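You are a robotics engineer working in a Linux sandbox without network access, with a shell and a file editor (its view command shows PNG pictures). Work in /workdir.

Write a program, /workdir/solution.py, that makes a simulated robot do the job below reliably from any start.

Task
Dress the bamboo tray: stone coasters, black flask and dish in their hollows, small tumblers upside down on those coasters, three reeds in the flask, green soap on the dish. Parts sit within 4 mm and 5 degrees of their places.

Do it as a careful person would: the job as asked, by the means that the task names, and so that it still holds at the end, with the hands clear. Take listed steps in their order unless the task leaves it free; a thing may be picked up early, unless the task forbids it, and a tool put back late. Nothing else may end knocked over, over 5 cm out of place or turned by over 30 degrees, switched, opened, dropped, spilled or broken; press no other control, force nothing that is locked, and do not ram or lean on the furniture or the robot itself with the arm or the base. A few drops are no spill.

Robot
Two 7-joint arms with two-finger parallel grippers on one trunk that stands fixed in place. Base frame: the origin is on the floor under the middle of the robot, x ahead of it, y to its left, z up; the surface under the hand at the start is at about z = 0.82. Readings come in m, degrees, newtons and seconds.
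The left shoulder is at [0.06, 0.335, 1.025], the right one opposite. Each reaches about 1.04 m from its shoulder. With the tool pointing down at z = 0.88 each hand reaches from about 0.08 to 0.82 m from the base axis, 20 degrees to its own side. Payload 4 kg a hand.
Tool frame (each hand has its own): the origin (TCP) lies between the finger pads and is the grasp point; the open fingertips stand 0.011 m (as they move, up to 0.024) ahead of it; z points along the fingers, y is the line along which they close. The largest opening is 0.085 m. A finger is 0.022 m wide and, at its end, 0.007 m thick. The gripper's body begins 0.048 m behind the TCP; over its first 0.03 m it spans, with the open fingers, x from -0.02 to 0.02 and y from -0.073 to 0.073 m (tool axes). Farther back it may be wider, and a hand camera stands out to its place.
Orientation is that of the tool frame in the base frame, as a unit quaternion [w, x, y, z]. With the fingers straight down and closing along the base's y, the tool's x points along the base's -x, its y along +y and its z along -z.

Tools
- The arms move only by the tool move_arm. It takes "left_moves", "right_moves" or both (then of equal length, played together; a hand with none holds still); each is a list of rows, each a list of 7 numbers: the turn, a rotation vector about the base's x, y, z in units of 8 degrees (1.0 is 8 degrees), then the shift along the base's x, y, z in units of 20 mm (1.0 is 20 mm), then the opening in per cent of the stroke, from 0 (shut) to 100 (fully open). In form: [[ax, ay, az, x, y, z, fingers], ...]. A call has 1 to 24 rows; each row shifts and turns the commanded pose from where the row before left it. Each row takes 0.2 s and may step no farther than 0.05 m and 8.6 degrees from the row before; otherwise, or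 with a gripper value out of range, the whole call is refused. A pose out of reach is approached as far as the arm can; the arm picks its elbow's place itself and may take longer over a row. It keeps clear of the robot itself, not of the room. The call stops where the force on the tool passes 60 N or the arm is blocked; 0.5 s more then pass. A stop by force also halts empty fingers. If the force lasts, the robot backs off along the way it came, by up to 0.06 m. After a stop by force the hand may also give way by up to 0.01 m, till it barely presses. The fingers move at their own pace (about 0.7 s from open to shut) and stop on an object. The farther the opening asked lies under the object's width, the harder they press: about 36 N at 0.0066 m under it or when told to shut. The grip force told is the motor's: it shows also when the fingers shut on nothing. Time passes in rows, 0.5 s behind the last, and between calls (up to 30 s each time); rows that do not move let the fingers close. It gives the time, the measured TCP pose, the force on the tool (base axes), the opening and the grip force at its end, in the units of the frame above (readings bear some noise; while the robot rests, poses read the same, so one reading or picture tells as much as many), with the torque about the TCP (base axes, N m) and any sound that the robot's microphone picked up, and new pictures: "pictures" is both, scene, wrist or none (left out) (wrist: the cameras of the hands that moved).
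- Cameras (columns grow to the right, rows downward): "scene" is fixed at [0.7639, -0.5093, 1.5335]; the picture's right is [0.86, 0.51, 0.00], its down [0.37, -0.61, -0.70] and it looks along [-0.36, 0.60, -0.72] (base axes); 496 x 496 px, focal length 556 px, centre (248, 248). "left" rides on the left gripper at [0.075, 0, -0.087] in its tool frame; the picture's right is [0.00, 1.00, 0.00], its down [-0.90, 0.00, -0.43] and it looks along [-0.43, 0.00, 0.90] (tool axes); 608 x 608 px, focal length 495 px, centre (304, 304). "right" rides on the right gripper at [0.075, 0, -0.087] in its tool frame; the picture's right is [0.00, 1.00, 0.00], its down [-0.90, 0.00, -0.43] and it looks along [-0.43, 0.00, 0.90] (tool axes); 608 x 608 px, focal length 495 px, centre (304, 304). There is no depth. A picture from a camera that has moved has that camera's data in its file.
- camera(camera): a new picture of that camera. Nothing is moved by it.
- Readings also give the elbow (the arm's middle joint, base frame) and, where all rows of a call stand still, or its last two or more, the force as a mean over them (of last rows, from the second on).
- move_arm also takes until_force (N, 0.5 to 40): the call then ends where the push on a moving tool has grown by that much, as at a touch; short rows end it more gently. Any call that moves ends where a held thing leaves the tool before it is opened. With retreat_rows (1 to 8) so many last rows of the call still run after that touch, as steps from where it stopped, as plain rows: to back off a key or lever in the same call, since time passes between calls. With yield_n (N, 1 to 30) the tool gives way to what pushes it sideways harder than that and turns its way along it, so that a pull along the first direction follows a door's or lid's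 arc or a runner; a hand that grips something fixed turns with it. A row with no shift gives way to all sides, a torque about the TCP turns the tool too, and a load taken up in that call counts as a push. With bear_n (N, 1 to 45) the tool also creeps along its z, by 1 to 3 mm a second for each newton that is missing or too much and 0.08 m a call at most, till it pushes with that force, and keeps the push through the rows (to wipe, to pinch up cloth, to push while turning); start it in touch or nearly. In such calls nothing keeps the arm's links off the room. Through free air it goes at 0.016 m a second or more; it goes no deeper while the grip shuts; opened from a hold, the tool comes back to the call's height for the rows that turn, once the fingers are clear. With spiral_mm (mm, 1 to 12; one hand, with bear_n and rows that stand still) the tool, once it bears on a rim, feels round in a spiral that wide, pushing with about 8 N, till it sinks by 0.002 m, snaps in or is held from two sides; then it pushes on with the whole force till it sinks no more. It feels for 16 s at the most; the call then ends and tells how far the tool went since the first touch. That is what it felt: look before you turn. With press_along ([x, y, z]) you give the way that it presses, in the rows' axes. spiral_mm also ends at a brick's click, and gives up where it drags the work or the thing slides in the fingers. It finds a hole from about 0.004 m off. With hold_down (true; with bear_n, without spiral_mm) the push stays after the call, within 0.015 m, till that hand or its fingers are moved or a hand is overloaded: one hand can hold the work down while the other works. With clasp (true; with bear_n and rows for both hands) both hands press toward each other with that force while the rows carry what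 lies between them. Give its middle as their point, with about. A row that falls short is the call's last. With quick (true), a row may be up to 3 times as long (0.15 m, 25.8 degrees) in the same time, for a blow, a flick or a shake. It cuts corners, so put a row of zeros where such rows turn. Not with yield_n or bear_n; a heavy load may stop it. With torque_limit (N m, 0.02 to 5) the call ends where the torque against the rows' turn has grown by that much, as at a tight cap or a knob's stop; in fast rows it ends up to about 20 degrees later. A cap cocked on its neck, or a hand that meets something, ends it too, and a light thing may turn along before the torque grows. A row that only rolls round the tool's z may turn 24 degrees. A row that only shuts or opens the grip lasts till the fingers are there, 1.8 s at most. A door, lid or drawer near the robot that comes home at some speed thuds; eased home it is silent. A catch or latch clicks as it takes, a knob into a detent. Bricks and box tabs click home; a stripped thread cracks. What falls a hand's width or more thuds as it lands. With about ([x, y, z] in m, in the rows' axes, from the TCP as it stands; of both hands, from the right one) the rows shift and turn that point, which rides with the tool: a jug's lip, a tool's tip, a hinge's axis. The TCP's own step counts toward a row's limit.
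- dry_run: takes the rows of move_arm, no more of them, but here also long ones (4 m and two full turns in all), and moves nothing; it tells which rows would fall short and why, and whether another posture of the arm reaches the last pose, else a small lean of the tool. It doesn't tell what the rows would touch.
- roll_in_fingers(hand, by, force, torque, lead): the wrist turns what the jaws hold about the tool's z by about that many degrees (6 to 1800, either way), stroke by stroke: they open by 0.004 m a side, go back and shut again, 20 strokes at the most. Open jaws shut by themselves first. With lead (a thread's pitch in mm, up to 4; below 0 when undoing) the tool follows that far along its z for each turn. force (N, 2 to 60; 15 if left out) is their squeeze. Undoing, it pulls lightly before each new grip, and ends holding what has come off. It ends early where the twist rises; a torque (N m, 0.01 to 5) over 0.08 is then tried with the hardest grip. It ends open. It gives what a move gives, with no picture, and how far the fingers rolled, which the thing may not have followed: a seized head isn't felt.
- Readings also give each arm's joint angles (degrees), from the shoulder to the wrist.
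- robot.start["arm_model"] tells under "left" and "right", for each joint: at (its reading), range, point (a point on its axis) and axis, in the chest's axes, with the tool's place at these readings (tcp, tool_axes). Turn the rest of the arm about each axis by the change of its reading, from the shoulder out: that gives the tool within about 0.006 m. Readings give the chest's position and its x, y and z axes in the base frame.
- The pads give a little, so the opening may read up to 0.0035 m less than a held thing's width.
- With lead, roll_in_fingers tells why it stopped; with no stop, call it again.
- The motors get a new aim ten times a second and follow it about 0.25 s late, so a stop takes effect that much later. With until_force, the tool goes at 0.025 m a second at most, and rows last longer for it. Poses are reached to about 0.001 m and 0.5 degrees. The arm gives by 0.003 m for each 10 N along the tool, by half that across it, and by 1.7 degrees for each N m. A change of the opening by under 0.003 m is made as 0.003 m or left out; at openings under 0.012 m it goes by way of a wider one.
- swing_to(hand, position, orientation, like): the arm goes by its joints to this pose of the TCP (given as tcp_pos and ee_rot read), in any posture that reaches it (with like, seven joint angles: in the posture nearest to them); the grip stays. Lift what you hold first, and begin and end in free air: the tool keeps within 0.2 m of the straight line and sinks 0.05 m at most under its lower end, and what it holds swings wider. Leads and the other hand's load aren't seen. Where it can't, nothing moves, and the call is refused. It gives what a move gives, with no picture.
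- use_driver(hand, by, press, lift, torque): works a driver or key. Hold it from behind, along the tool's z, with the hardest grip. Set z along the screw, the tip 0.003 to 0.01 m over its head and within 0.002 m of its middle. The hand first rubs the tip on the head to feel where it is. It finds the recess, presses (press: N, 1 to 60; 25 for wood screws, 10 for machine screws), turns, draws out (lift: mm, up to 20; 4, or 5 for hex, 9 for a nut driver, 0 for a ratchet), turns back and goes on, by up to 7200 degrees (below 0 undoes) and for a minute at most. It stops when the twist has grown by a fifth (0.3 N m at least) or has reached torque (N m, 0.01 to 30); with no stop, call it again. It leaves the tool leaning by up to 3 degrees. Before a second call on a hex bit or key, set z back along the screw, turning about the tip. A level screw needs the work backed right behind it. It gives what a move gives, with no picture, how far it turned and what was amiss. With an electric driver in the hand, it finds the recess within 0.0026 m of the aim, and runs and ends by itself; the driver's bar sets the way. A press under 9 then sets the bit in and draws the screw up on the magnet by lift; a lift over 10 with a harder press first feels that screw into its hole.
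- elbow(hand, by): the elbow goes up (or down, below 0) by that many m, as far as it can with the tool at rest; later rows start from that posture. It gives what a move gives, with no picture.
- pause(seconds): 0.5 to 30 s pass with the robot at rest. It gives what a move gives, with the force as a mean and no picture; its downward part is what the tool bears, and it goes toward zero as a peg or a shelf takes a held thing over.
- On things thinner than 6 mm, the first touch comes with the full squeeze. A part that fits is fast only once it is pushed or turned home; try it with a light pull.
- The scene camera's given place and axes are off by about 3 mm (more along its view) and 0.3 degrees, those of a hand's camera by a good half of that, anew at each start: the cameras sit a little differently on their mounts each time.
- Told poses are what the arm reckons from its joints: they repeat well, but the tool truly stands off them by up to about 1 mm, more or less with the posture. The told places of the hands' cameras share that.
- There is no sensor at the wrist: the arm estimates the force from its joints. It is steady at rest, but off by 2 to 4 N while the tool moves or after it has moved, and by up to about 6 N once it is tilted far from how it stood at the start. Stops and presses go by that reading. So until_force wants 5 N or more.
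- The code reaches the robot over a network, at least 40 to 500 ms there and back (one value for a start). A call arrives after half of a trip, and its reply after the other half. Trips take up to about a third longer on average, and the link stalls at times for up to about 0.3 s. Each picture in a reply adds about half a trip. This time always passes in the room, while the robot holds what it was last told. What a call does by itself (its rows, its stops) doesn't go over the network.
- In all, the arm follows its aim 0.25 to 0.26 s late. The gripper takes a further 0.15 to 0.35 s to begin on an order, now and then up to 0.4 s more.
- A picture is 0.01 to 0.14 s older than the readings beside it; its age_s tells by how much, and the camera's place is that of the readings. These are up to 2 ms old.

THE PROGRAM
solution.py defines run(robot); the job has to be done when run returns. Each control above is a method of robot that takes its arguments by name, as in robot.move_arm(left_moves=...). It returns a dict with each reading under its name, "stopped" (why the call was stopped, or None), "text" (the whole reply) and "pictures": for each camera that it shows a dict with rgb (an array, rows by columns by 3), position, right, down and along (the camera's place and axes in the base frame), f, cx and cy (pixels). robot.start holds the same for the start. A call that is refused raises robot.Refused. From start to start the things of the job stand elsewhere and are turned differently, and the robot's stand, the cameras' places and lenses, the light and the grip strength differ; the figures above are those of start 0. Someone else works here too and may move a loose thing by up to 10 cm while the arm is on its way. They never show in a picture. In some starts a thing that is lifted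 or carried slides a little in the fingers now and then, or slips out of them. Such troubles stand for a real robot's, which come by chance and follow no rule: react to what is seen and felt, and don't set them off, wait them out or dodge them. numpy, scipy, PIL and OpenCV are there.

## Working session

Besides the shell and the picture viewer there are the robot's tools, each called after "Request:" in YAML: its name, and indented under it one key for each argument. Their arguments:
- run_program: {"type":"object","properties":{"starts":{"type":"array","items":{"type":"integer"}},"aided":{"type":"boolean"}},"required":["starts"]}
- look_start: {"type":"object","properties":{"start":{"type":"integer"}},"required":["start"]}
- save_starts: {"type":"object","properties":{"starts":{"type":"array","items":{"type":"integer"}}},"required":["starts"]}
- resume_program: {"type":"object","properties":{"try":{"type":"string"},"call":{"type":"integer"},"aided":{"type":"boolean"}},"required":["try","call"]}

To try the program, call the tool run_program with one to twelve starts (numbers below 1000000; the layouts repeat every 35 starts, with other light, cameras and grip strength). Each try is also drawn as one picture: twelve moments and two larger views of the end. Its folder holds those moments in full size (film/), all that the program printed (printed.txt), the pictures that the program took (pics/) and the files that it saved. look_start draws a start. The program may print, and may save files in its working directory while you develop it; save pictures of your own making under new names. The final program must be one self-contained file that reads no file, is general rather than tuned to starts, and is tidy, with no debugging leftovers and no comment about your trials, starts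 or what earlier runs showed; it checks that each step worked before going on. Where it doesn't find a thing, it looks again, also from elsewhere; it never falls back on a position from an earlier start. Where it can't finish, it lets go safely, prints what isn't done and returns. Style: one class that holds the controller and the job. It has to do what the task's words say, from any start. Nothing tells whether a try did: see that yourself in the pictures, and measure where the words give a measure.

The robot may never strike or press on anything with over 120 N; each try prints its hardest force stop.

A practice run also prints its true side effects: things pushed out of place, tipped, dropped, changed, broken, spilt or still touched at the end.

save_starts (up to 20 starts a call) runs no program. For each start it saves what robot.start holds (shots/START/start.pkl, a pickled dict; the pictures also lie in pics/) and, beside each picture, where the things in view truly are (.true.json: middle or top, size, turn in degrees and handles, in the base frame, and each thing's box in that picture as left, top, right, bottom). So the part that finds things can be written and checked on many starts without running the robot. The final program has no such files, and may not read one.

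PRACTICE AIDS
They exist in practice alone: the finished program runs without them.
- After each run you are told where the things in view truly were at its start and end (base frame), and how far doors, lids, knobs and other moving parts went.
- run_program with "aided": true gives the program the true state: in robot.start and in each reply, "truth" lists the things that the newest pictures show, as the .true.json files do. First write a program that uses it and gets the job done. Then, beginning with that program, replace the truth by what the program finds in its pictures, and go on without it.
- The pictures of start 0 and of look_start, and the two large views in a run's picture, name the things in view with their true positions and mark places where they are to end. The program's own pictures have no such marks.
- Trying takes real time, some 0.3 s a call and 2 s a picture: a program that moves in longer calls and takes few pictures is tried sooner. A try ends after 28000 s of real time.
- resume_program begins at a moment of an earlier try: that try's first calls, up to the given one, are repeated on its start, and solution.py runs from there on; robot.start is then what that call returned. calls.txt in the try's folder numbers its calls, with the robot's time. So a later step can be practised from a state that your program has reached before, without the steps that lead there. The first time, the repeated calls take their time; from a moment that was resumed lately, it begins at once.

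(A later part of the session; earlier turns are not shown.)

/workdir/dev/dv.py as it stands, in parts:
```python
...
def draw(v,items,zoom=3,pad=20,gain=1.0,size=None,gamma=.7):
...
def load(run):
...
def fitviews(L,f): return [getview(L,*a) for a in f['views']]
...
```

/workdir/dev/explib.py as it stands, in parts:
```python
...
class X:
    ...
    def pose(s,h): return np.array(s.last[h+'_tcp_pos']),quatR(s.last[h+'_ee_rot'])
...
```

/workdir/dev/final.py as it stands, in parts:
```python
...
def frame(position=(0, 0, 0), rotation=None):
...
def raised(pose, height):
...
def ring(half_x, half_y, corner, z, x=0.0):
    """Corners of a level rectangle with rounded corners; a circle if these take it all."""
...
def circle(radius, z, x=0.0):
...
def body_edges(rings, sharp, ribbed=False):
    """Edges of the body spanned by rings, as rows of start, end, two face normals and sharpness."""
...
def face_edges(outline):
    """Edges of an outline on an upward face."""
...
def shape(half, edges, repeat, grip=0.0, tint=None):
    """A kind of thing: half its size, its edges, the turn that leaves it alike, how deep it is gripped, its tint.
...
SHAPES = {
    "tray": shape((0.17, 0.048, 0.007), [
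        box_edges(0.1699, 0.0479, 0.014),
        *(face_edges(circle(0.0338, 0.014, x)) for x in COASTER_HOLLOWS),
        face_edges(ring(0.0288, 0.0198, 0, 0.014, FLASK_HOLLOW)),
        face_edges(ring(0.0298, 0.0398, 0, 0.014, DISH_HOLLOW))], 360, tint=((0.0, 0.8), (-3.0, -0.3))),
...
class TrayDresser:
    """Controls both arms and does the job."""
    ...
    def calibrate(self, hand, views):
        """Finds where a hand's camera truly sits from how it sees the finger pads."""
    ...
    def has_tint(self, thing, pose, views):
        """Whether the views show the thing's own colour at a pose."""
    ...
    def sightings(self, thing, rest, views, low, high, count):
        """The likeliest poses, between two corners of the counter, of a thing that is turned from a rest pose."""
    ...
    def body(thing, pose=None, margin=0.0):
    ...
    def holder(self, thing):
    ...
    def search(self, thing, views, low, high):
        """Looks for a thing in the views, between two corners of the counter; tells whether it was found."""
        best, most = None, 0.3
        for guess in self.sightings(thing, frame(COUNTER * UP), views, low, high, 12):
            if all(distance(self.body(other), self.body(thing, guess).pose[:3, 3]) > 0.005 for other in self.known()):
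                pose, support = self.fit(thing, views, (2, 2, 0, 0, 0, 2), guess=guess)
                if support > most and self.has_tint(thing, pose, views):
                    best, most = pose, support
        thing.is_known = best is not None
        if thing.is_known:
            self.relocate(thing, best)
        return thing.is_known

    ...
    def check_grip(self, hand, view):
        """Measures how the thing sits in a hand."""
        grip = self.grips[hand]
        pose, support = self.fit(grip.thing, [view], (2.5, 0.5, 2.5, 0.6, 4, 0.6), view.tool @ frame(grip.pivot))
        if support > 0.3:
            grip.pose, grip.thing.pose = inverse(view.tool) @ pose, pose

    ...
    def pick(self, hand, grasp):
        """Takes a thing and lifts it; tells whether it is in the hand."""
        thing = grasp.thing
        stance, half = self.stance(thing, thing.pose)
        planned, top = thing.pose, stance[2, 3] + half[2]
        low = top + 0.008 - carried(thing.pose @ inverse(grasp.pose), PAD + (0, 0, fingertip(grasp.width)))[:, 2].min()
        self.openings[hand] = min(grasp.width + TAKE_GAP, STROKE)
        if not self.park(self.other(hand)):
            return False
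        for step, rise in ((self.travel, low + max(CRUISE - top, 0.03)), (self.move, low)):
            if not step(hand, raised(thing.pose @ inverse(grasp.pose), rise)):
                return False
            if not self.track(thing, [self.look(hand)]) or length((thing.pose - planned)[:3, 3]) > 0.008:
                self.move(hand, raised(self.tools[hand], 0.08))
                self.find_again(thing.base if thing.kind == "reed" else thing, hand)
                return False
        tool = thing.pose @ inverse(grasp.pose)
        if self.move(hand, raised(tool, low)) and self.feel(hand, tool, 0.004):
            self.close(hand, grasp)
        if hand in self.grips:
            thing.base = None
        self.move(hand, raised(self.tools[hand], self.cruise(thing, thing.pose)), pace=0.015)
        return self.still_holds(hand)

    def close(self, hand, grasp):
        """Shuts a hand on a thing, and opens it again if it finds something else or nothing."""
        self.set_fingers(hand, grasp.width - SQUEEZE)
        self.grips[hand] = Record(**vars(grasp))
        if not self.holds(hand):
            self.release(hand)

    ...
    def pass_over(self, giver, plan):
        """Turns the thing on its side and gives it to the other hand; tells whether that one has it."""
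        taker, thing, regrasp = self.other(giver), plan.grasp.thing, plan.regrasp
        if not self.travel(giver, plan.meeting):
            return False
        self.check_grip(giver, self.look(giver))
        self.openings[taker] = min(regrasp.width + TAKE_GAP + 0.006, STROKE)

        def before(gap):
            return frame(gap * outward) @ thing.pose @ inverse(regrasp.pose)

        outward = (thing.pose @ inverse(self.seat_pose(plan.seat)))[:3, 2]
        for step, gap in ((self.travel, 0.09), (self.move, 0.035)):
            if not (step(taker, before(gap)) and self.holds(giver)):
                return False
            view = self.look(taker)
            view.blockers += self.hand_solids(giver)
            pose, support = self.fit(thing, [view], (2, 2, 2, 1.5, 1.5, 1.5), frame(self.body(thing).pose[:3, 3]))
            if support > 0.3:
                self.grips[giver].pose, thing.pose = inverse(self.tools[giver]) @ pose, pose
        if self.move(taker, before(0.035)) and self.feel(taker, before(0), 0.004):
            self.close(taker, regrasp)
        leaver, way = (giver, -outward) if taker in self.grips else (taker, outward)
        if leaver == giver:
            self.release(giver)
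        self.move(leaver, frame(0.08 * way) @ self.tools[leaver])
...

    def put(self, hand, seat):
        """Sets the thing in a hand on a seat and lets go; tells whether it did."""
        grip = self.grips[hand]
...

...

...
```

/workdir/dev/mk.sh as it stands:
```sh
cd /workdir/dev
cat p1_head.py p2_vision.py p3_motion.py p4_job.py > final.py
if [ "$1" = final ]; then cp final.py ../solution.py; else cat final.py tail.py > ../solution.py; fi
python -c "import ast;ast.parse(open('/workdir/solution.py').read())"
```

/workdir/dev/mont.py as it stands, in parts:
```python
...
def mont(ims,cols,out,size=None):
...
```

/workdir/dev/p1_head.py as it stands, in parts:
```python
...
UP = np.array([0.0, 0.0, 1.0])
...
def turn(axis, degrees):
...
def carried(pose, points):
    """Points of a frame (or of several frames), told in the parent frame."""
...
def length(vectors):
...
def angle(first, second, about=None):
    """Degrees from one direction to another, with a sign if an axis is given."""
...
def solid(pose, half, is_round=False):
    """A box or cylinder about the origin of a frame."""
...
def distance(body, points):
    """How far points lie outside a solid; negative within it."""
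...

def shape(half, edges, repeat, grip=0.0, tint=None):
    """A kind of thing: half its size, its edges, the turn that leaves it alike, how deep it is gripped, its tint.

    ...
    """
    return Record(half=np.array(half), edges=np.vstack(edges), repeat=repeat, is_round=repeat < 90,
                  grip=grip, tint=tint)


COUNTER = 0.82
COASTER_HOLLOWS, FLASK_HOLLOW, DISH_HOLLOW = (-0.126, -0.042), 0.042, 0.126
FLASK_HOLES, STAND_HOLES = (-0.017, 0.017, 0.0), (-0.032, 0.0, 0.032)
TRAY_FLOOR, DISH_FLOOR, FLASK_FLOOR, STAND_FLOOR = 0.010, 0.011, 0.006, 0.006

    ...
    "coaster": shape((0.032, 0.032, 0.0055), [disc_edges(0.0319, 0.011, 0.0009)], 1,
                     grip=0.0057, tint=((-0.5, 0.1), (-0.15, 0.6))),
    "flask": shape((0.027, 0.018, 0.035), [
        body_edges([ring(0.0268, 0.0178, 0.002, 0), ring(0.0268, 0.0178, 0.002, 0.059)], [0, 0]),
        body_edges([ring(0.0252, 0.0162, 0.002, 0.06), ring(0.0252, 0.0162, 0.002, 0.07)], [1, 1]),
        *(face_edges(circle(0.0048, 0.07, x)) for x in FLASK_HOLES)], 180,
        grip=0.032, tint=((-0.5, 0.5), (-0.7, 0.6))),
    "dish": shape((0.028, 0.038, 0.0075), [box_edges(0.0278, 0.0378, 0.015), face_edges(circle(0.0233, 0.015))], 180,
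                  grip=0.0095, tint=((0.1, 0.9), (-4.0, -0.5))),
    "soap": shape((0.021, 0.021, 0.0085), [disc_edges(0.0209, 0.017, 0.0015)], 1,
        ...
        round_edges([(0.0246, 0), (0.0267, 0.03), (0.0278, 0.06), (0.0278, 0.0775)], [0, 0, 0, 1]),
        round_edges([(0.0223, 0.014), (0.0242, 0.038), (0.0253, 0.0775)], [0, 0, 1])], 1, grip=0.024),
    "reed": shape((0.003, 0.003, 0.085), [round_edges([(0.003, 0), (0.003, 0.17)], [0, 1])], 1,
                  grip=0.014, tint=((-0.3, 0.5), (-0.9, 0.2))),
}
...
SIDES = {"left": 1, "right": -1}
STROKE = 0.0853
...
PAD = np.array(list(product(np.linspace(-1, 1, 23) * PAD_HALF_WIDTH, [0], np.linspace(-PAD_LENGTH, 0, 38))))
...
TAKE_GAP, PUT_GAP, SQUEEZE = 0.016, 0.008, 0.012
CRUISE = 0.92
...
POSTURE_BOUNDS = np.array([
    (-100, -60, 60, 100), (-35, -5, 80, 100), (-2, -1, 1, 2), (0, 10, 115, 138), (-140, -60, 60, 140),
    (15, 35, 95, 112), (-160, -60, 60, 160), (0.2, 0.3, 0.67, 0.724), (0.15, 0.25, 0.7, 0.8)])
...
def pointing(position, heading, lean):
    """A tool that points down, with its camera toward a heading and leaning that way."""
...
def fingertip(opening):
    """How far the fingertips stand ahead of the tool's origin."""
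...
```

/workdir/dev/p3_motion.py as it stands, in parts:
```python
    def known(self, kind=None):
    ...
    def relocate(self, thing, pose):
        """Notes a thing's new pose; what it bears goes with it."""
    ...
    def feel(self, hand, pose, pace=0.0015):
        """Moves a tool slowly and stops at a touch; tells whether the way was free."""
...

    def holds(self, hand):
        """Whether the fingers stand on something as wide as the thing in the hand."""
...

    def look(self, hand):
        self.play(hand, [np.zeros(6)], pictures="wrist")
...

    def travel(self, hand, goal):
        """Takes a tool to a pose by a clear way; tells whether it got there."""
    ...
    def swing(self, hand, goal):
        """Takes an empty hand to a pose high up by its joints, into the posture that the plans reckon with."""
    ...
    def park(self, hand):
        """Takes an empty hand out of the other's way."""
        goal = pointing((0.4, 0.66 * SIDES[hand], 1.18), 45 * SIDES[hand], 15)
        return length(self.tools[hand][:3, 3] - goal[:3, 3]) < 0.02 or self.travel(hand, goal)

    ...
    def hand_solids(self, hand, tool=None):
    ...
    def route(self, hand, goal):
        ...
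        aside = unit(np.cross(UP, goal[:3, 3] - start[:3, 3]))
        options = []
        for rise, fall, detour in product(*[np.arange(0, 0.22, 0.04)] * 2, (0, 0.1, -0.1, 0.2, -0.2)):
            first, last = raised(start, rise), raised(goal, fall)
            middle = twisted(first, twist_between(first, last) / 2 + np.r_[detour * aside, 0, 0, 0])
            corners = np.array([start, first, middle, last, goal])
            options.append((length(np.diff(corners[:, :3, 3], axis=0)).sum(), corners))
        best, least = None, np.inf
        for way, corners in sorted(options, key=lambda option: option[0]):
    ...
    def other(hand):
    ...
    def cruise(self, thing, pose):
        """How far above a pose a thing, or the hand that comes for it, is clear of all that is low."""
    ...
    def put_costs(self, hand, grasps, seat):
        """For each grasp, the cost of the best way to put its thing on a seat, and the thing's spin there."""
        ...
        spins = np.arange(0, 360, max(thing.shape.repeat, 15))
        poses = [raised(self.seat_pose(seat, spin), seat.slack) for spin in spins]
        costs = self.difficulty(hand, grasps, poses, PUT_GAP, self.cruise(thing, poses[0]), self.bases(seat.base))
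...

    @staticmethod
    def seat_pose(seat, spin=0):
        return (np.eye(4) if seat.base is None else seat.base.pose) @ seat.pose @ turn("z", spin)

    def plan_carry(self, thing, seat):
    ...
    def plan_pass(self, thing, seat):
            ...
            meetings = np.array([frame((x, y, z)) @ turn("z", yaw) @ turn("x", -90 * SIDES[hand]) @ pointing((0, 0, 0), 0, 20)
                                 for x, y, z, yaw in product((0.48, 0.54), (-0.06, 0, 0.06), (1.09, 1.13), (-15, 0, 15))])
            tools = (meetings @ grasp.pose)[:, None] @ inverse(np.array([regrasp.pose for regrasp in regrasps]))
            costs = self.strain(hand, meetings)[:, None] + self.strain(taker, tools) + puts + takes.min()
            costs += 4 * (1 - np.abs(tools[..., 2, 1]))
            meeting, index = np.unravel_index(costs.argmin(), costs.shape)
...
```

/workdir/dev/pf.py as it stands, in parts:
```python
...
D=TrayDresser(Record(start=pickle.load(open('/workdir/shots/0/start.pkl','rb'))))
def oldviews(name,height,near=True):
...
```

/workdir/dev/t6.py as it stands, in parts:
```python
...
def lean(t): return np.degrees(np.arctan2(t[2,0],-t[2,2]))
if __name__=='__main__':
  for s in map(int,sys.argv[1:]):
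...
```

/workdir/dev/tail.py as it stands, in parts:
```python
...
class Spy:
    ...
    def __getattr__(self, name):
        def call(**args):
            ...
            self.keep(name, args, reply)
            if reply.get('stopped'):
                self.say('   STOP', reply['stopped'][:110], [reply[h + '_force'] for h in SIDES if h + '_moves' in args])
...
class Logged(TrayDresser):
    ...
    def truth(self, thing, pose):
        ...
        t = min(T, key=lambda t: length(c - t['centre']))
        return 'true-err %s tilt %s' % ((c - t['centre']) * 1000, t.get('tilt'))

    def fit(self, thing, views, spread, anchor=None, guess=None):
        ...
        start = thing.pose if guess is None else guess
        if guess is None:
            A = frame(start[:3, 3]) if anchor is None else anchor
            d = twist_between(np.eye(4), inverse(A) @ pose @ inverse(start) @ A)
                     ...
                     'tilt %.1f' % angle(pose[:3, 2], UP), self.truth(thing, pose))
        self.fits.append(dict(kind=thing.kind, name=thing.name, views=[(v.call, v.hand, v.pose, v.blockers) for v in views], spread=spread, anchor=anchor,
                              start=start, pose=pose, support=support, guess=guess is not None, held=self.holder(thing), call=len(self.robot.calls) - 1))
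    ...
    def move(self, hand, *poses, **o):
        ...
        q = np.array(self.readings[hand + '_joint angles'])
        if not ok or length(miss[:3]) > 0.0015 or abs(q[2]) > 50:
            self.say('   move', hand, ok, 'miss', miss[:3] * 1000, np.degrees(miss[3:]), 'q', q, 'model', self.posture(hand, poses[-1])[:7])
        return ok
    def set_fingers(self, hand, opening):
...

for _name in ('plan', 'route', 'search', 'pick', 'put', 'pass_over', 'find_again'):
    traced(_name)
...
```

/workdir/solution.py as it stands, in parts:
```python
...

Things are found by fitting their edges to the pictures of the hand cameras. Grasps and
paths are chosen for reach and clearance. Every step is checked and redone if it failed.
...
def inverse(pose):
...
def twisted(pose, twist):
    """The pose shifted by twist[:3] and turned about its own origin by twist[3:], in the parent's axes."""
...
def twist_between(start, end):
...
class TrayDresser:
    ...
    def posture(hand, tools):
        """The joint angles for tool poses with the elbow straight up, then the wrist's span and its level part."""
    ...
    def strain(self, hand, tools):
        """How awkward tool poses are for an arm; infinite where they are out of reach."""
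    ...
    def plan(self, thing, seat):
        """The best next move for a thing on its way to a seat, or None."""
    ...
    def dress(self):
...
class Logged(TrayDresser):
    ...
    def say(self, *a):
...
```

View /tmp/a.png

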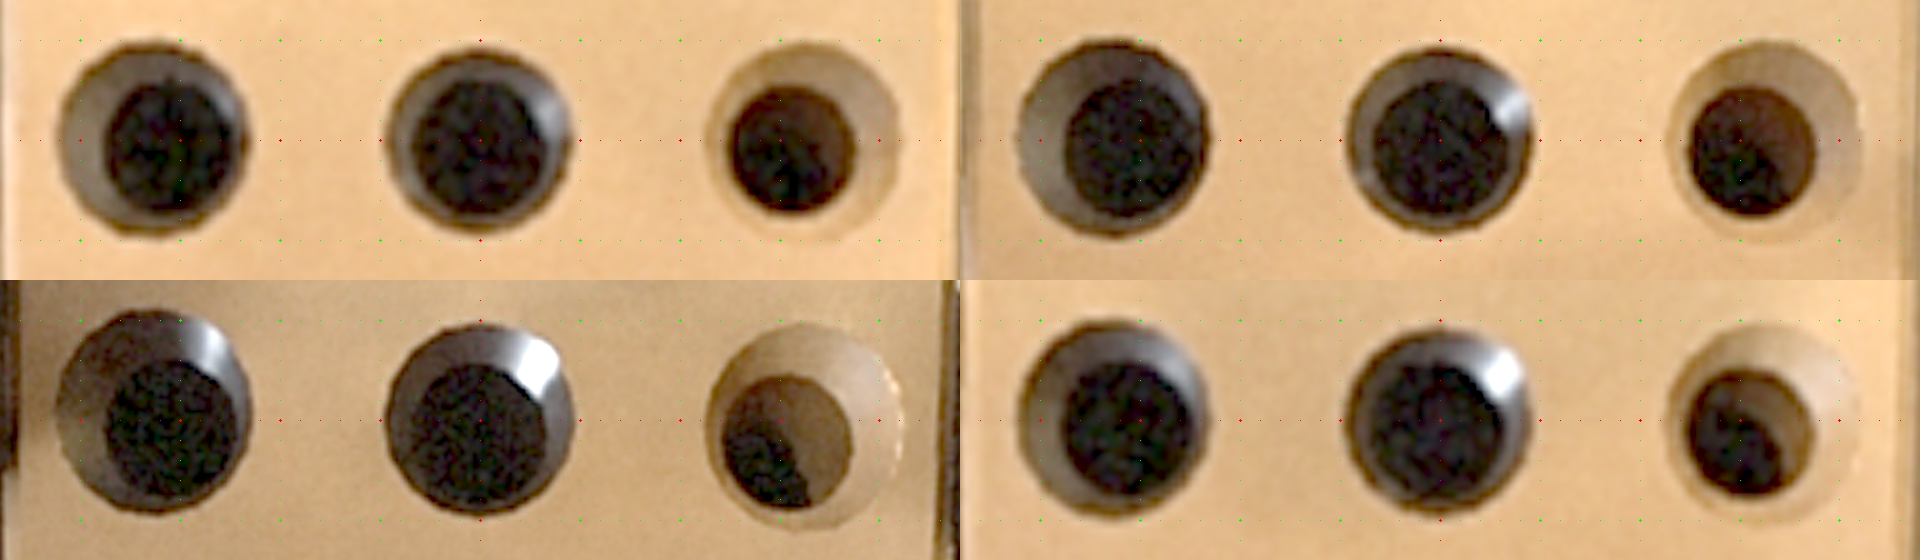

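```bash
cd /workdir/dev; cat >> pf.py <<'EOF'
def optimise(kind,build,p,W,steps=(.4,.2,.1),frozen=()):
    """W: list of [view,pose,spread]"""
    base=SHAPES[kind]
    def ev(p,keep=False):
        S=Record(**dict(vars(base),edges=np.vstack(build(**{k:v/1000 for k,v in p.items()})))); r=[]
        for w in W:
            P,s=D.fit(Record(kind=kind,shape=S,pose=w[1],base=None),[w[0]],w[2]); r.append(s)
            if keep: w[1]=frame(np.r_[P[:2,3],w[1][2,3] if w[2][2]<1.5 else P[2,3]],P[:3,:3])
        if keep: print(np.array(r),'%.3f'%np.mean(r),{k:round(v,2) for k,v in p.items()},flush=True)
        return np.mean(r),S
    ev(p,True); best=ev(p)[0]; D.scatter=D.scatter[:12]
    for st in steps:
        for k in p:
            if k in frozen: continue
            for sg in(1,-1):
                moved=False
                while True:
                    q=dict(p); q[k]+=sg*st; e=ev(q)[0]
                    if e<=best+1e-4: break
                    p,best,moved=q,e,True
                if moved: break
        S=ev(p,True)[1]; best=ev(p)[0]
    return p,S
EOF
python - <<'EOF'
from pf import *
L=load('009'); W=[]
S=shape((0.027,0.018,0.035),[face_edges(circle(0.0048,0.07,x)) for x in (-.0164,0,.0164)],180,tint=1)
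for f in L.fits:
    if f['kind']=='flask' and f['call'] in(105,107,113,115,120):
        v=fitviews(L,f)[-1]; v.blockers=v.blockers[:6]
        P,s=D.fit(Record(kind='flask',shape=S,pose=raised(f['pose'],.003),base=None),[v],(2,2,3,0,0,1))
        W.append([v,P,(1,1,1,0,0,.5) if f['call']<110 else (1,1,1.5,1,1,.5)])
W+=[[v,T,(1,1,.3,0,0,.5)] for s,v,T in oldviews('scent flask',.07)]
def build(tx,ty,cx,cy,cz,bz,bx,by,sx,sy,fx,fy,p,r0,r1):
    return [body_edges([ring(fx,fy,.002,0),ring(sx,sy,.002,bz-.001),ring(bx,by,.0015,bz)],[0,0,1]),
            body_edges([ring(cx,cy,.002,bz),ring(cx,cy,.002,cz),ring(tx,ty,.0012,.07)],[1,0,1]),
            face_edges(circle(r0,.07)),face_edges(circle(r1,.07,p)),face_edges(circle(r1,.07,-p))]
p,S=optimise('flask',build,dict(tx=22.9,ty=13.3,cx=24,cy=14.4,cz=69,bz=62,bx=26.2,by=17.2,sx=27,sy=18,fx=26.5,fy=17.5,p=16.4,r0=4.65,r1=4.9),W)
mont([draw(w[0],[(S.edges,w[1],False)],size=480,gain=1.6,gamma=.6) for w in W[:8]],4,'/tmp/a.png')
EOF
```

```text
[0.66 0.63 0.6  0.61 0.68 0.57 0.54 0.56 0.75 0.52 0.62 0.65 0.48] 0.605 {'tx': 22.9, 'ty': 13.3, 'cx': 24, 'cy': 14.4, 'cz': 69, 'bz': 62, 'bx': 26.2, 'by': 17.2, 'sx': 27, 'sy': 18, 'fx': 26.5, 'fy': 17.5, 'p': 16.4, 'r0': 4.65, 'r1': 4.9}
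[0.74 0.69 0.64 0.68 0.71 0.66 0.76 0.54 0.73 0.78 0.66 0.69 0.79] 0.698 {'tx': 22.9, 'ty': 13.7, 'cx': 24, 'cy': 14.0, 'cz': 69.4, 'bz': 61.2, 'bx': 26.2, 'by': 17.2, 'sx': 25.8, 'sy': 16.4, 'fx': 26.5, 'fy': 17.5, 'p': 16.4, 'r0': 4.65, 'r1': 4.9}
[0.82 0.68 0.65 0.67 0.76 0.7  0.83 0.6  0.78 0.88 0.67 0.74 0.84] 0.740 {'tx': 23.7, 'ty': 13.7, 'cx': 24, 'cy': 14.0, 'cz': 69.4, 'bz': 61.4, 'bx': 26.2, 'by': 17.2, 'sx': 25.8, 'sy': 16.2, 'fx': 26.7, 'fy': 17.7, 'p': 16.4, 'r0': 4.85, 'r1': 4.9}
[0.8  0.66 0.7  0.72 0.76 0.69 0.83 0.6  0.77 0.85 0.7  0.75 0.82] 0.741 {'tx': 23.7, 'ty': 13.6, 'cx': 24, 'cy': 14.0, 'cz': 69.4, 'bz': 61.4, 'bx': 26.2, 'by': 17.1, 'sx': 25.8, 'sy': 16.2, 'fx': 26.7, 'fy': 17.6, 'p': 16.4, 'r0': 4.75, 'r1': 4.9}
```

View /tmp/a.png

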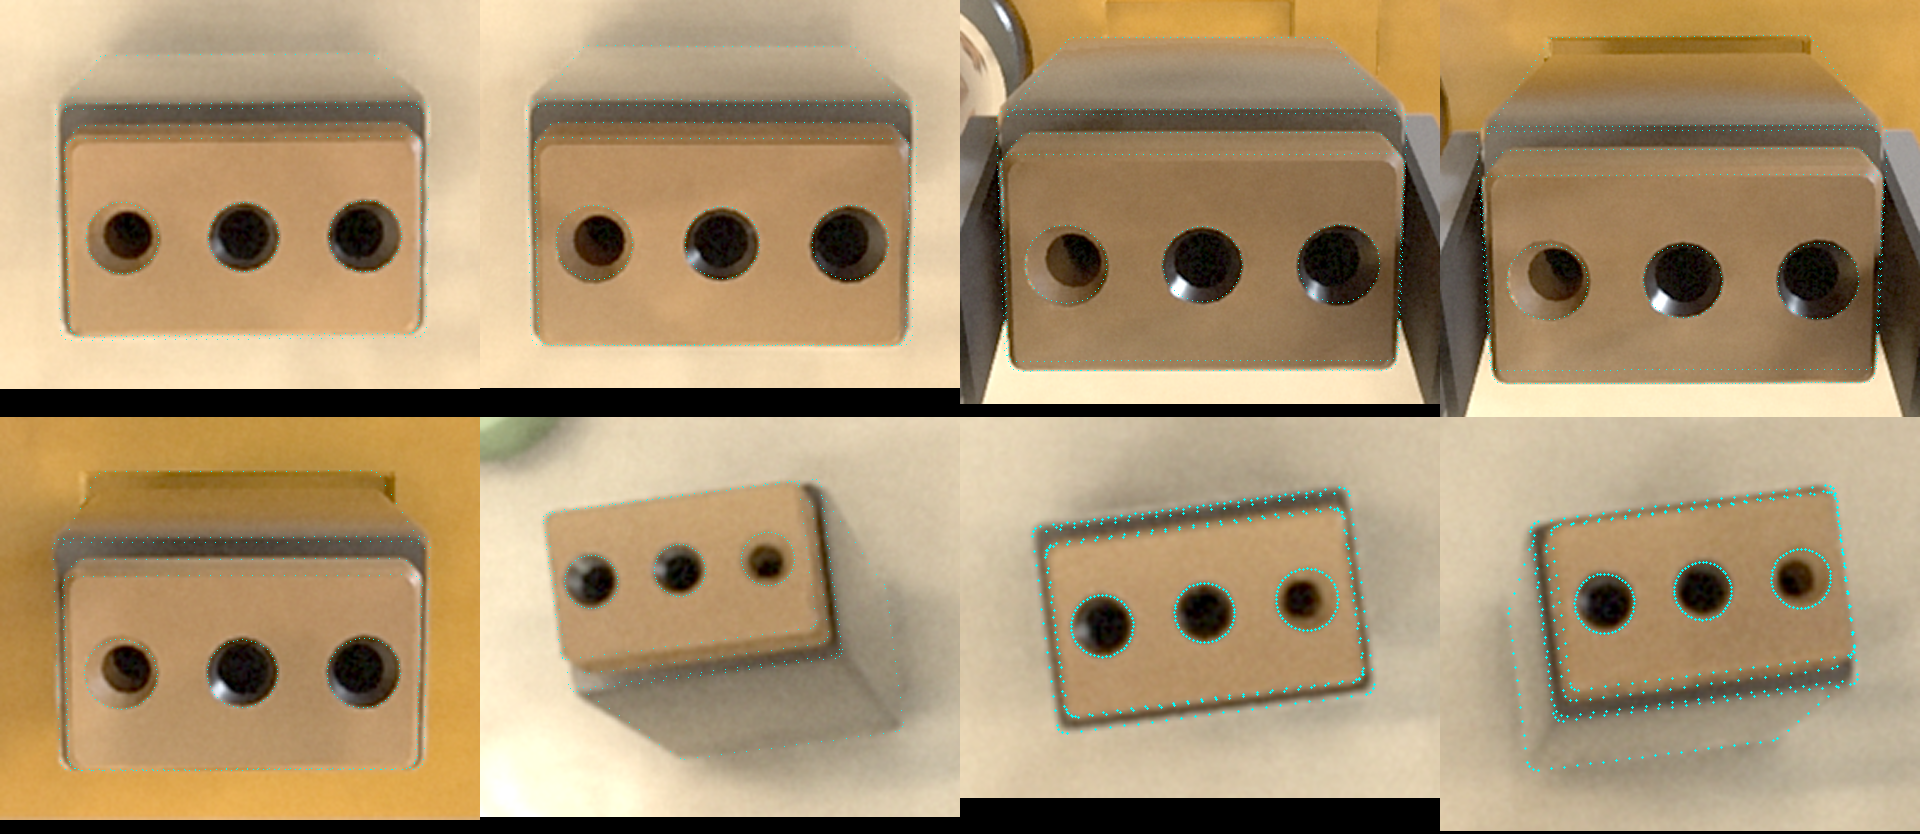

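```bash
cd /workdir/dev; cat > replay.py <<'EOF'
import sys,pickle,glob,cv2,numpy as np
from types import SimpleNamespace
class Stop(BaseException): pass
class Fake:
    Refused=type('Refused',(Exception,),{})
    def __init__(s,run,until=10**9):
        import dv
        s.L=dv.load(run); s.i=0; s.until=until; s.start=s.reply(0)
    def reply(s,i):
        r=dict(s.L.calls[i][2]); r['pictures']={h:dict(p,rgb=cv2.imread(s.L.files[i,h])[...,::-1].copy()) for h,p in r['pictures'].items()}; return r
    def __getattr__(s,name):
        def call(**a):
            s.i+=1
            if s.i>=min(len(s.L.calls),s.until+1): raise Stop()
            assert s.L.calls[s.i][0]==name,(s.i,name)
            return s.reply(s.i)
        return call
def replay(run,until=10**9,src=None,quiet=True):
    F=Fake(run,until); G={'__name__':'sol'}
    import os
    exec(open(src or (F.L.dir+'/solution.py' if os.path.exists(F.L.dir+'/solution.py') else '/workdir/solution.py')).read(),G)
    d=G['Logged'](G['Spy'](F,lambda *a:d.say(*a))); d.out=open('/dev/null','w') if quiet else sys.stdout; d.fits=[]
    try: d.dress()
    except Stop: pass
    except Exception as e: print('raised',repr(e))
    return d,SimpleNamespace(**G)
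EOF
ls /workdir/runs/009_start0; python - <<'EOF'
from replay import *
d,G=replay('009')
th=d.grips['left'].thing; seat=th.seat
P=th.pose.copy(); g=d.grips.pop('left')
th.pose=G.frame((.5588,.2995,.82)); plan=d.plan(th,seat); th.pose=P; d.grips['left']=g
tool=plan.meeting@plan.grasp.pose@G.inverse(plan.regrasp.pose)
print(plan.meeting,tool,d.tools['left'],P@G.inverse(plan.regrasp.pose),sep='\n')
print(d.posture('right',tool)*[1,1,1,1,1,1,1,100,100],d.posture('left',plan.meeting))
s=d.tools['right']; goal=G.frame((0,-.09,0))@tool
T=np.array([G.twisted(s,G.twist_between(s,goal)*p) for p in np.linspace(0,1,9)])
print(d.posture('right',T)*[1,1,1,1,1,1,1,100,100]); print(d.strain('right',T))
EOF
```

```text
calls.txt
dev.log
film
film.png
log.pkl
pics
printed.txt
solution.py
raised RuntimeError('stuck')
[[ 1.  -0.   0.1  0.5]
 [ 0.1 -0.  -1.   0.1]
 [ 0.   1.  -0.   1.1]
 [ 0.   0.   0.   1. ]]
[[-0.9 -0.3 -0.3  0.5]
 [-0.3  0.1  0.9 -0. ]
 [-0.2  1.  -0.1  1.1]
 [ 0.   0.   0.   1. ]]
[[ 1.   0.   0.1  0.5]
 [ 0.1 -0.  -1.   0.1]
 [-0.   1.  -0.   1.1]
 [ 0.   0.   0.   1. ]]
[[-0.9 -0.2 -0.3  0.5]
 [-0.3  0.1  0.9 -0. ]
 [-0.2  1.  -0.1  1.1]
 [ 0.   0.   0.   1. ]]
[  3.1  40.4   0.   91.9  74.   95.6 123.   51.7  50.5] [  4.8  35.7   0.  116.  -90.1  89.9  61.7   0.4   0.4]
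[[-43.5  10.8  -0.   72.   -0.3  82.2   1.4  59.8  39.1]
 [-32.2  15.7  -0.   66.   -5.7  96.9  22.9  61.9  42.5]
 [-24.6  22.4  -0.   59.6  -4.1 110.8  41.   64.   47.1]
 [-19.9  29.1  -0.   55.    3.  121.3  58.9  65.4  51.7]
 [-16.9  34.5  -0.   54.3  14.7 126.7  77.5  65.6  55.2]
 [-14.9  37.9  -0.   58.5  28.4 126.1  95.1  64.4  57.1]
 [-13.   39.6  -0.   67.   41.4 120.5 108.5  61.6  56.9]
 [-10.7  40.3  -0.   78.4  53.7 112.1 117.   57.4  54.8]
 [ -7.   40.8  -0.   91.2  66.8 102.8 120.8  52.   50.8]]
[0.  0.  0.9 inf inf inf inf inf 0.6]
```

```bash
cd /workdir/dev; python - <<'EOF'
s=open('p1_head.py').read()
i=s.index('    "flask": shape'); j=s.index('    "dish": shape')
s=s[:i]+'''    "flask": shape((0.027, 0.018, 0.035), [
        body_edges([ring(0.0267, 0.0177, 0.002, 0), ring(0.0262, 0.0172, 0.002, 0.0616)], [0, 1]),
        body_edges([ring(0.024, 0.0141, 0.002, 0.0616), ring(0.0236, 0.0137, 0.0015, 0.0697)], [1, 1]),
        *(face_edges(circle(0.0048, 0.07, x)) for x in (-0.0164, 0, 0.0164))], 180,
        grip=0.032, tint=((-0.5, 0.5), (-0.7, 0.6))),
'''+s[j:]
s=s.replace("FLASK_HOLES, STAND_HOLES = (-0.017, 0.017, 0.0), (-0.032, 0.0, 0.032)","FLASK_HOLES, STAND_HOLES = ((0.0, 0.0), (-0.016, -5.5), (0.016, 5.5)), (-0.032, 0.0, 0.032)")
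s=s.replace("TRAY_FLOOR, DISH_FLOOR, FLASK_FLOOR, STAND_FLOOR = 0.010, 0.011, 0.006, 0.006","TRAY_DEPTH, DISH_DEPTH, FLASK_DEPTH, STAND_DEPTH = 0.003, 0.004, 0.064, 0.028")
s=s.replace("grip=0.0057","grip=0.0063").replace("grip=0.0095","grip=0.0103").replace("grip=0.014","grip=0.018")
s=s.replace("(0, 10, 115, 138), (-140, -60, 60, 140)","(0, 10, 118, 138), (-140, -90, 90, 140)")
s=s.replace('''def shape(half, edges, repeat, grip=0.0, tint=None):''','''def shape(half, edges, repeat, grip=0.0, tint=None, falls=()):''').replace("grip=grip, tint=tint)","grip=grip, tint=tint, rests=[np.eye(4), *(turn(*fall) for fall in falls)])")
s=s.replace("tint=((-0.5, 0.5), (-0.7, 0.6))),","tint=((-0.5, 0.5), (-0.7, 0.6)), falls=[(\"x\", 90), (\"y\", 90)]),")
s=s.replace("(-4.0, -0.5))),","(-4.0, -0.5)), falls=[(\"x\", 180)]),").replace("grip=0.024),","grip=0.024,\n        falls=[(\"x\", 180), (\"y\", 92.5)]),").replace("(-0.9, 0.2))),","(-0.9, 0.2)), falls=[(\"y\", 90)]),")
open('p1_head.py','w').write(s)

s=open('p3_motion.py').read()
s=s.replace("pointing((0.4, 0.66 * SIDES[hand], 1.18), 45 * SIDES[hand], 15)","pointing((0.42, 0.64 * SIDES[hand], 1.18), 20 * SIDES[hand], 20)")
s=s.replace('''        options = []
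        for rise, fall, detour in product(*[np.arange(0, 0.22, 0.04)] * 2, (0, 0.1, -0.1, 0.2, -0.2)):
            first, last = raised(start, rise), raised(goal, fall)
            middle = twisted(first, twist_between(first, last) / 2 + np.r_[detour * aside, 0, 0, 0])
            corners = np.array([start, first, middle, last, goal])
            options.append((length(np.diff(corners[:, :3, 3], axis=0)).sum(), corners))
''','''        home, options = pointing((0.52, 0.3 * SIDES[hand], 1.16), 0, 20), []
        for rise, fall in product(np.arange(0, 0.22, 0.04), repeat=2):
            first, last = raised(start, rise), raised(goal, fall)
            halfway = twisted(first, twist_between(first, last) / 2)
            for middle in [home] + [frame(detour * aside) @ halfway for detour in (0, 0.1, -0.1, 0.2, -0.2)]:
                corners = np.array([start, first, middle, last, goal])
                options.append((length(np.diff(corners[:, :3, 3], axis=0)).sum(), corners))
''')
s=s.replace("costs += 4 * (1 - np.abs(tools[..., 2, 1]))","costs += 4 * (1 - np.abs(tools[..., 2, 1])) + 2 * (tools[..., 0, 0] < 0)")
s=s.replace("product((0.48, 0.54), (-0.06, 0, 0.06)","product((0.5, 0.56), (-0.06, 0, 0.06)")
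s=s.replace("poses = [raised(self.seat_pose(seat, spin), seat.slack) for spin in spins]","poses = [self.seat_pose(seat, spin, seat.slack) for spin in spins]")
s=s.replace('''    def seat_pose(seat, spin=0):
        return (np.eye(4) if seat.base is None else seat.base.pose) @ seat.pose @ turn("z", spin)
''','''    def seat_pose(seat, spin=0.0, rise=0.0):
        """A thing's pose on a seat, spun about its axis and drawn out along it."""
        pose = seat.pose if seat.base is None else seat.base.pose @ seat.pose
        return pose @ turn("z", spin) @ frame(rise * np.sign(pose[2, 2]) * UP)
''')
open('p3_motion.py','w').write(s)
EOF
cat > p4_job.py <<'EOF'

    # ------------------------------------------------------------ finding things

    def add(self, kind, pose=None, base=None):
        self.things.append(Record(number=len(self.things), kind=kind, shape=SHAPES[kind], base=base, seat=None,
                                  pose=np.eye(4) if pose is None else pose, is_known=pose is not None, is_flat=True))
        return self.things[-1]

    def scan(self):
        """Pictures of the whole counter, taken with both hands."""
        views = []
        for hand, side in SIDES.items():
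            for x, y in ((0.44, 0.39), (0.44, 0.13), (0.6, 0.13), (0.6, 0.39)):
                if self.travel(hand, pointing((x, side * y, 1.16), 0, 28)):
                    views.append(self.look(hand))
            self.park(hand)
        return views

    def survey(self):
        """Finds everything on the counter."""
        views = [self.view(hand) for hand in SIDES]
        for hand, side in SIDES.items():
            self.swing(hand, pointing((0.44, side * 0.39, 1.16), 0, 28))
        views += self.scan()
        for hand in SIDES:
            self.calibrate(hand, [view for view in views if view.hand == hand])
        for kind in ("tray", "stand", "coaster", "coaster", "flask", "dish", "soap", "tumbler", "tumbler"):
            self.search(self.add(kind), views, (0.3, -0.65), (0.95, 0.65))
        tray, stand = self.things[:2]
        for x in STAND_HOLES:
            self.add("reed", stand.pose @ frame((x, 0, 0.034 - STAND_DEPTH)), stand)
        x, y = tray.pose[:2, 3]
        self.unseen_zones = [solid(frame((x + 0.5 + behind, y, COUNTER)), (0.5, 2, height))
                             for behind, height in ((0.06, 0.08), (0.125, 0.2), (0.2, 1))]

    def search(self, thing, views, low, high):
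        """Looks for a thing in the views, between two corners of the counter; tells whether it was found.

        One that has been handled may lie on its side or on the tray.
        """
        thing.is_known, tray, found = False, self.things[0], []
        guesses = [] if thing.is_flat or thing.seat is None else [(self.seat_pose(thing.seat), 0.05)]
        rests = thing.shape.rests[:1] if thing.is_flat else thing.shape.rests[thing.kind == "reed":]
        for rest, level in product(rests, (0,) if thing.is_flat else (0, 0.014)):
            stance, half = self.stance(thing, rest)
            rest = frame((COUNTER + level + half[2]) * UP - stance[:3, 3]) @ rest
            for guess in self.sightings(thing, rest, views, low, high, 12 if thing.is_flat else 6):
                if not level or distance(self.body(tray), self.body(thing, guess).pose[:3, 3]) < half[2] + 0.005:
                    guesses.append((guess, 0.08 * (rest[2, 2] > 0.9 and thing.kind != "tumbler")))
        for guess, favour in guesses:
            middle = self.body(thing, guess).pose[:3, 3]
            gap = min((distance(self.body(other), middle) for other in self.known()), default=1)
            lean = 6 * (not thing.is_flat and gap < thing.shape.half.max())
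            if gap > 0:
                pose, support = self.fit(thing, views, (2, 2, lean / 2, lean, lean, 2), frame(middle), guess)
                if support > thing.shape.proof - 0.06 and self.has_tint(thing, pose, views):
                    found.append((support + favour, pose))
        if found:
            thing.is_known = True
            self.relocate(thing, max(found, key=lambda sighting: sighting[0])[1])
        return thing.is_known

    def track(self, thing, views):
        """Measures a thing afresh, and what it stands on; tells whether it is about where it was."""
        if thing.base is not None:
            self.track(thing.base, views)
        if thing.kind == "reed" and thing.base is not None:
            mouth = thing.base.pose[2, 3] + 2 * thing.base.shape.half[2] - thing.pose[2, 3]
            pose, support = self.fit(thing, views, (0.2, 0.2, 2, 1.2, 1.2, 0), frame(carried(thing.pose, mouth * UP)))
        else:
            lean = 0 if thing.is_flat else 2
            pose, support = self.fit(thing, views, (2.5, 2.5, 1 + lean / 2, lean, lean, 2),
                                     frame(self.body(thing).pose[:3, 3]))
        if support > thing.shape.proof:
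            self.relocate(thing, pose)
        return support > thing.shape.proof

    def look_down(self, point, height, aside=0.0):
        """A list with the picture of a point that the handier arm takes from above, or an empty one."""
        options = []
        for hand, heading in product(SIDES, (-60, -30, 0, 30, 60)):
            tool = frame(point) @ turn("z", heading) @ pointing((-0.3 * height, aside, height), 0, 28)
            cost = self.strain(hand, tool) + length(self.tools[hand][:3, 3] - point) + abs(heading) / 600
            options.append((cost, hand, tool))
        _, hand, tool = min(options, key=lambda option: option[0])
        self.openings[hand] = STROKE
        return [self.look(hand)] if self.park(self.other(hand)) and self.travel(hand, tool) else []

    def inspect(self, thing):
        """Takes a close look at a thing; tells whether it is there."""
        middle = self.body(thing).pose[:3, 3]
        views = self.look_down(middle, max(CRUISE + 0.06 - middle[2], 0.14))
        return bool(views) and self.track(thing, views)

    def find_again(self, thing):
        """Looks for a thing that has left its place: near by, then all over the counter."""
        thing.is_known, thing.base = False, None
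        last = np.r_[thing.pose[:2, 3], COUNTER]
        views = self.look_down(last, 0.28, 0.05) + self.look_down(last, 0.28, -0.05)
        for low, high in ((last[:2] - 0.2, last[:2] + 0.2), ((0.3, -0.65), (0.95, 0.65))):
            if views and self.search(thing, views, low, high):
                if thing.seat is not None and self.misfit(thing) < 3:
                    thing.base = thing.seat.base
                if self.inspect(thing):
                    return True
            thing.is_known, thing.base = False, None
            if high[0] < 0.95 or low[1] > -0.65:
                views = self.scan()
        return False

    def check_grip(self, hand, view):
        """Measures how the thing sits in a hand."""
        grip = self.grips[hand]
        pose, support = self.fit(grip.thing, [view], (2.5, 0.5, 2.5, 0.6, 4, 0.6), view.tool @ frame(grip.pivot))
        if support > grip.thing.shape.proof - 0.1:
            grip.pose, grip.thing.pose = inverse(view.tool) @ pose, pose

    def misfit(self, thing):
        """How far a thing is from its seat; under 1 if it sits well."""
        shape, seat = thing.shape, self.seat_pose(thing.seat)
        offset = (self.body(thing).pose - self.body(thing, seat).pose)[:3, 3]
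        yaw = 0 if shape.is_round else 90 - abs(90 - angle(thing.pose[:3, 0], seat[:3, 0]))
        return max(length(offset[:2]) / 0.0028, abs(offset[2]) / (0.0028 + thing.seat.slack / 3),
                   angle(thing.pose[:3, 2], seat[:3, 2]) / 3.5, yaw / 3.5)

    # ------------------------------------------------------------ handling things

    def pick(self, hand, grasp):
        """Takes a thing and lifts it; tells whether it is in the hand."""
        thing = grasp.thing
        stance, half = self.stance(thing, thing.pose)
        planned, top = stance[:3, 3], stance[2, 3] + half[2]
        low = top + 0.008 - carried(thing.pose @ inverse(grasp.pose), PAD + (0, 0, fingertip(grasp.width)))[:, 2].min()
        self.openings[hand] = min(grasp.width + TAKE_GAP, STROKE)
        if not self.park(self.other(hand)):
            return False
        high = low + max(CRUISE - top, 0.03)
        for step, rise in ((self.travel, high), (self.move, low)):
            if not step(hand, raised(thing.pose @ inverse(grasp.pose), rise)):
                return False
            thing.is_known = self.track(thing, [self.look(hand)])
            if not thing.is_known or length(self.body(thing).pose[:3, 3] - planned) > 0.008:
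                self.move(hand, raised(self.tools[hand], high - rise))
                return False
        tool = thing.pose @ inverse(grasp.pose)
        if self.move(hand, raised(tool, low)) and self.feel(hand, tool, 0.004):
            self.close(hand, grasp)
        if hand in self.grips:
            thing.base, thing.is_flat = None, False
        self.move(hand, raised(self.tools[hand], self.cruise(thing, thing.pose)), pace=0.015)
        return self.still_holds(hand)

    def close(self, hand, grasp):
        """Shuts a hand on a thing, and opens it again if it finds something else or nothing."""
        self.set_fingers(hand, grasp.width - SQUEEZE)
        if self.is_gripping(hand, grasp.width):
            self.grips[hand] = Record(**vars(grasp))
        else:
            self.set_fingers(hand, min(grasp.width + TAKE_GAP, STROKE))

    def release(self, hand):
        self.set_fingers(hand, min(self.grips.pop(hand).width + PUT_GAP, STROKE))

    def still_holds(self, hand):
        """Whether a hand has its thing. One that has slipped out counts as lost."""
        if hand in self.grips and not self.is_gripping(hand, self.grips[hand].width):
            thing = self.grips.pop(hand).thing
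            thing.is_known = self.holder(thing) is not None
        return hand in self.grips

    def pass_over(self, giver, plan):
        """Turns the thing on its side and gives it to the other hand; tells whether that one has it."""
        taker, thing, regrasp = self.other(giver), plan.grasp.thing, plan.regrasp
        if not self.travel(giver, plan.meeting):
            return False
        self.check_grip(giver, self.look(giver))
        self.openings[taker] = min(regrasp.width + TAKE_GAP + 0.006, STROKE)
        outward = (thing.pose @ inverse(self.seat_pose(plan.seat)))[:3, 2]

        def before(gap):
            return frame(gap * outward) @ thing.pose @ inverse(regrasp.pose)

        for step, gap in ((self.travel, 0.09), (self.move, 0.035)):
            if not (step(taker, before(gap)) and self.still_holds(giver)):
                break
            view = self.look(taker)
            view.blockers += self.hand_solids(giver)
            pose, support = self.fit(thing, [view], (2, 2, 2, 1.5, 1.5, 1.5), frame(self.body(thing).pose[:3, 3]))
            if support > thing.shape.proof:
                self.grips[giver].pose, thing.pose = inverse(self.tools[giver]) @ pose, pose
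        else:
            if self.move(taker, before(0.035)) and self.feel(taker, before(0), 0.004):
                self.close(taker, regrasp)
        leaver, way = (giver, -outward) if taker in self.grips else (taker, outward)
        if leaver == giver:
            self.release(giver)
        self.move(leaver, frame(0.08 * way) @ self.tools[leaver])
        return self.park(leaver) and self.still_holds(taker)

    def put(self, hand, seat):
        """Sets the thing in a hand on a seat and lets go; tells whether it did."""
        grip = self.grips[hand]
        thing, spin, views = grip.thing, self.put_costs(hand, [grip], seat)[1][0], []

        def above(rise):
            return self.seat_pose(seat, spin, rise) @ inverse(grip.pose)

        def measure():
            views.append(self.look(hand))
            self.check_grip(hand, views[-1])
            if seat.base is not None:
                self.track(seat.base, views[-3:] if thing.kind == "reed" else views[-1:])
            return self.still_holds(hand)

        high, low = self.cruise(thing, self.seat_pose(seat)), seat.depth + 0.008
        if thing.kind == "reed" and self.travel(hand, frame((-0.04, 0, 0)) @ above(high)):
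            measure()
        if not (self.still_holds(hand) and self.travel(hand, above(high)) and measure()):
            return False
        for _ in range(3):
            if not (self.move(hand, above(low)) and measure() and self.move(hand, above(low))):
                return False
            self.feel(hand, above(seat.slack - 0.003))
            if not self.still_holds(hand):
                return False
            if thing.pose[2, 3] - self.seat_pose(seat)[2, 3] < max(seat.depth - 0.012, 0.005):
                break
        self.release(hand)
        thing.pose, thing.base = self.seat_pose(seat, spin), seat.base
        self.move(hand, raised(self.tools[hand], max(high - seat.depth, 0.07)), pace=0.015)
        thing.is_known = self.track(thing, [self.look(hand)])
        return True

    # ------------------------------------------------------------ the job

    def settle(self, thing):
        """Brings a thing to its seat, whatever has become of it; tells whether it sits there."""
        for _ in range(6):
            if not (thing.is_known or self.find_again(thing)):
                return False
            if self.misfit(thing) < 1:
                return True
            plan = self.plan(thing, thing.seat)
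            if plan is None:
                return False
            if self.pick(plan.hand, plan.grasp) and (plan.regrasp is None or self.pass_over(plan.hand, plan)):
                self.put(self.holder(thing), plan.seat)
            if any([self.still_holds(hand) for hand in SIDES]):
                raise RuntimeError("stuck")
        return False

    def fill(self, kind, base, pose, depth=0.0, slack=0.0):
        """Brings the nearest spare thing of a kind to a seat on a base; gives that thing, or None."""
        spare = [thing for thing in self.things if thing.kind == kind and thing.seat is None]
        if base is not None:
            seat = Record(base=base, pose=frame(2 * base.shape.half[2] * UP) @ pose, depth=depth, slack=slack)
            seat.pose = seat.pose @ frame(-depth * UP)
            thing = min(spare, key=lambda thing: length((thing.pose - self.seat_pose(seat))[:3, 3]))
            thing.seat = seat
            if self.settle(thing):
                return thing
        print(f"Not done: a {kind} is not in its place.")
        return None

    def dress(self):
        self.survey()
        tray = self.things[0]
        coasters = [self.fill("coaster", tray, frame((x, 0, 0)), TRAY_DEPTH) for x in COASTER_HOLLOWS]
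        flask = self.fill("flask", tray, frame((FLASK_HOLLOW, 0, 0)), TRAY_DEPTH)
        dish = self.fill("dish", tray, frame((DISH_HOLLOW, 0, 0)), TRAY_DEPTH)
        for coaster in coasters:
            self.fill("tumbler", coaster, frame(0.078 * UP) @ turn("x", 180))
        for x, lean in FLASK_HOLES:
            self.fill("reed", flask, frame((x, 0, 0)) @ turn("y", lean), FLASK_DEPTH, 0.0)
        self.fill("soap", dish, np.eye(4), DISH_DEPTH)
        for hand in SIDES:
            self.park(hand)


def run(robot):
    TrayDresser(robot).dress()
EOF
python - <<'EOF'
s=open('p3_motion.py').read()
i=s.index('    def holds'); j=s.index('    def look(')
s=s[:i]+'''    def is_gripping(self, hand, width):
        """Whether the shut fingers stand on something about as wide as this."""
        return max(width - 0.008, 0.002) < self.readings[hand + "_gripper_width"] < width + 0.004

'''+s[j:]
open('p3_motion.py','w').write(s)
s=open('p1_head.py').read()
s=s.replace("grip=grip, tint=tint, rests","grip=grip, tint=tint, proof=0.3 if tint is None else 0.42,\n                  rests")
open('p1_head.py','w').write(s)
s=open('tail.py').read()
s=s.replace("name=thing.name","name=thing.number").replace("'pass_over', 'find_again')","'pass_over', 'find_again', 'settle')")
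s=s.replace("""            if reply.get('stopped'):""","""            if 'left the tool' in (reply.get('stopped') or ''):
                self.say('   SLIP', [reply[h + '_tcp_pos'] for h in SIDES if h + '_moves' in args])
            elif reply.get('stopped') and 'changed by as much' in reply['stopped']:
                pass
            elif reply.get('stopped'):""")
s=s.replace("""        if not ok or length(miss[:3]) > 0.0015 or abs(q[2]) > 50:
            self.say('   move', hand, ok, 'miss', miss[:3] * 1000, np.degrees(miss[3:]), 'q', q, 'model', self.posture(hand, poses[-1])[:7])""",
"""        if 'until_force' in o:
            self.say('   feel', ok, miss[:3] * 1000, 'F', self.readings[hand + '_force'])
        elif not ok or length(miss[:3]) > 0.002:
            self.say('   move', hand, ok, 'miss', miss[:3] * 1000, np.degrees(miss[3:]), 'q', q, 'model', self.posture(hand, poses[-1])[:7])""")
s=s.replace("return 'true-err %s tilt %s' % ((c - t['centre']) * 1000, t.get('tilt'))","return 'E%s T%s' % ((c - t['centre']) * 1000, t.get('tilt'))")
s=s.replace("""        if guess is None:
            A =""","""        if guess is None and (thing.kind != 'tray' or support < .6 or length((pose - start)[:3, 3]) > .003):
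            A =""")
open('tail.py','w').write(s)
EOF
sh mk.sh
```

```text
(no output)
```

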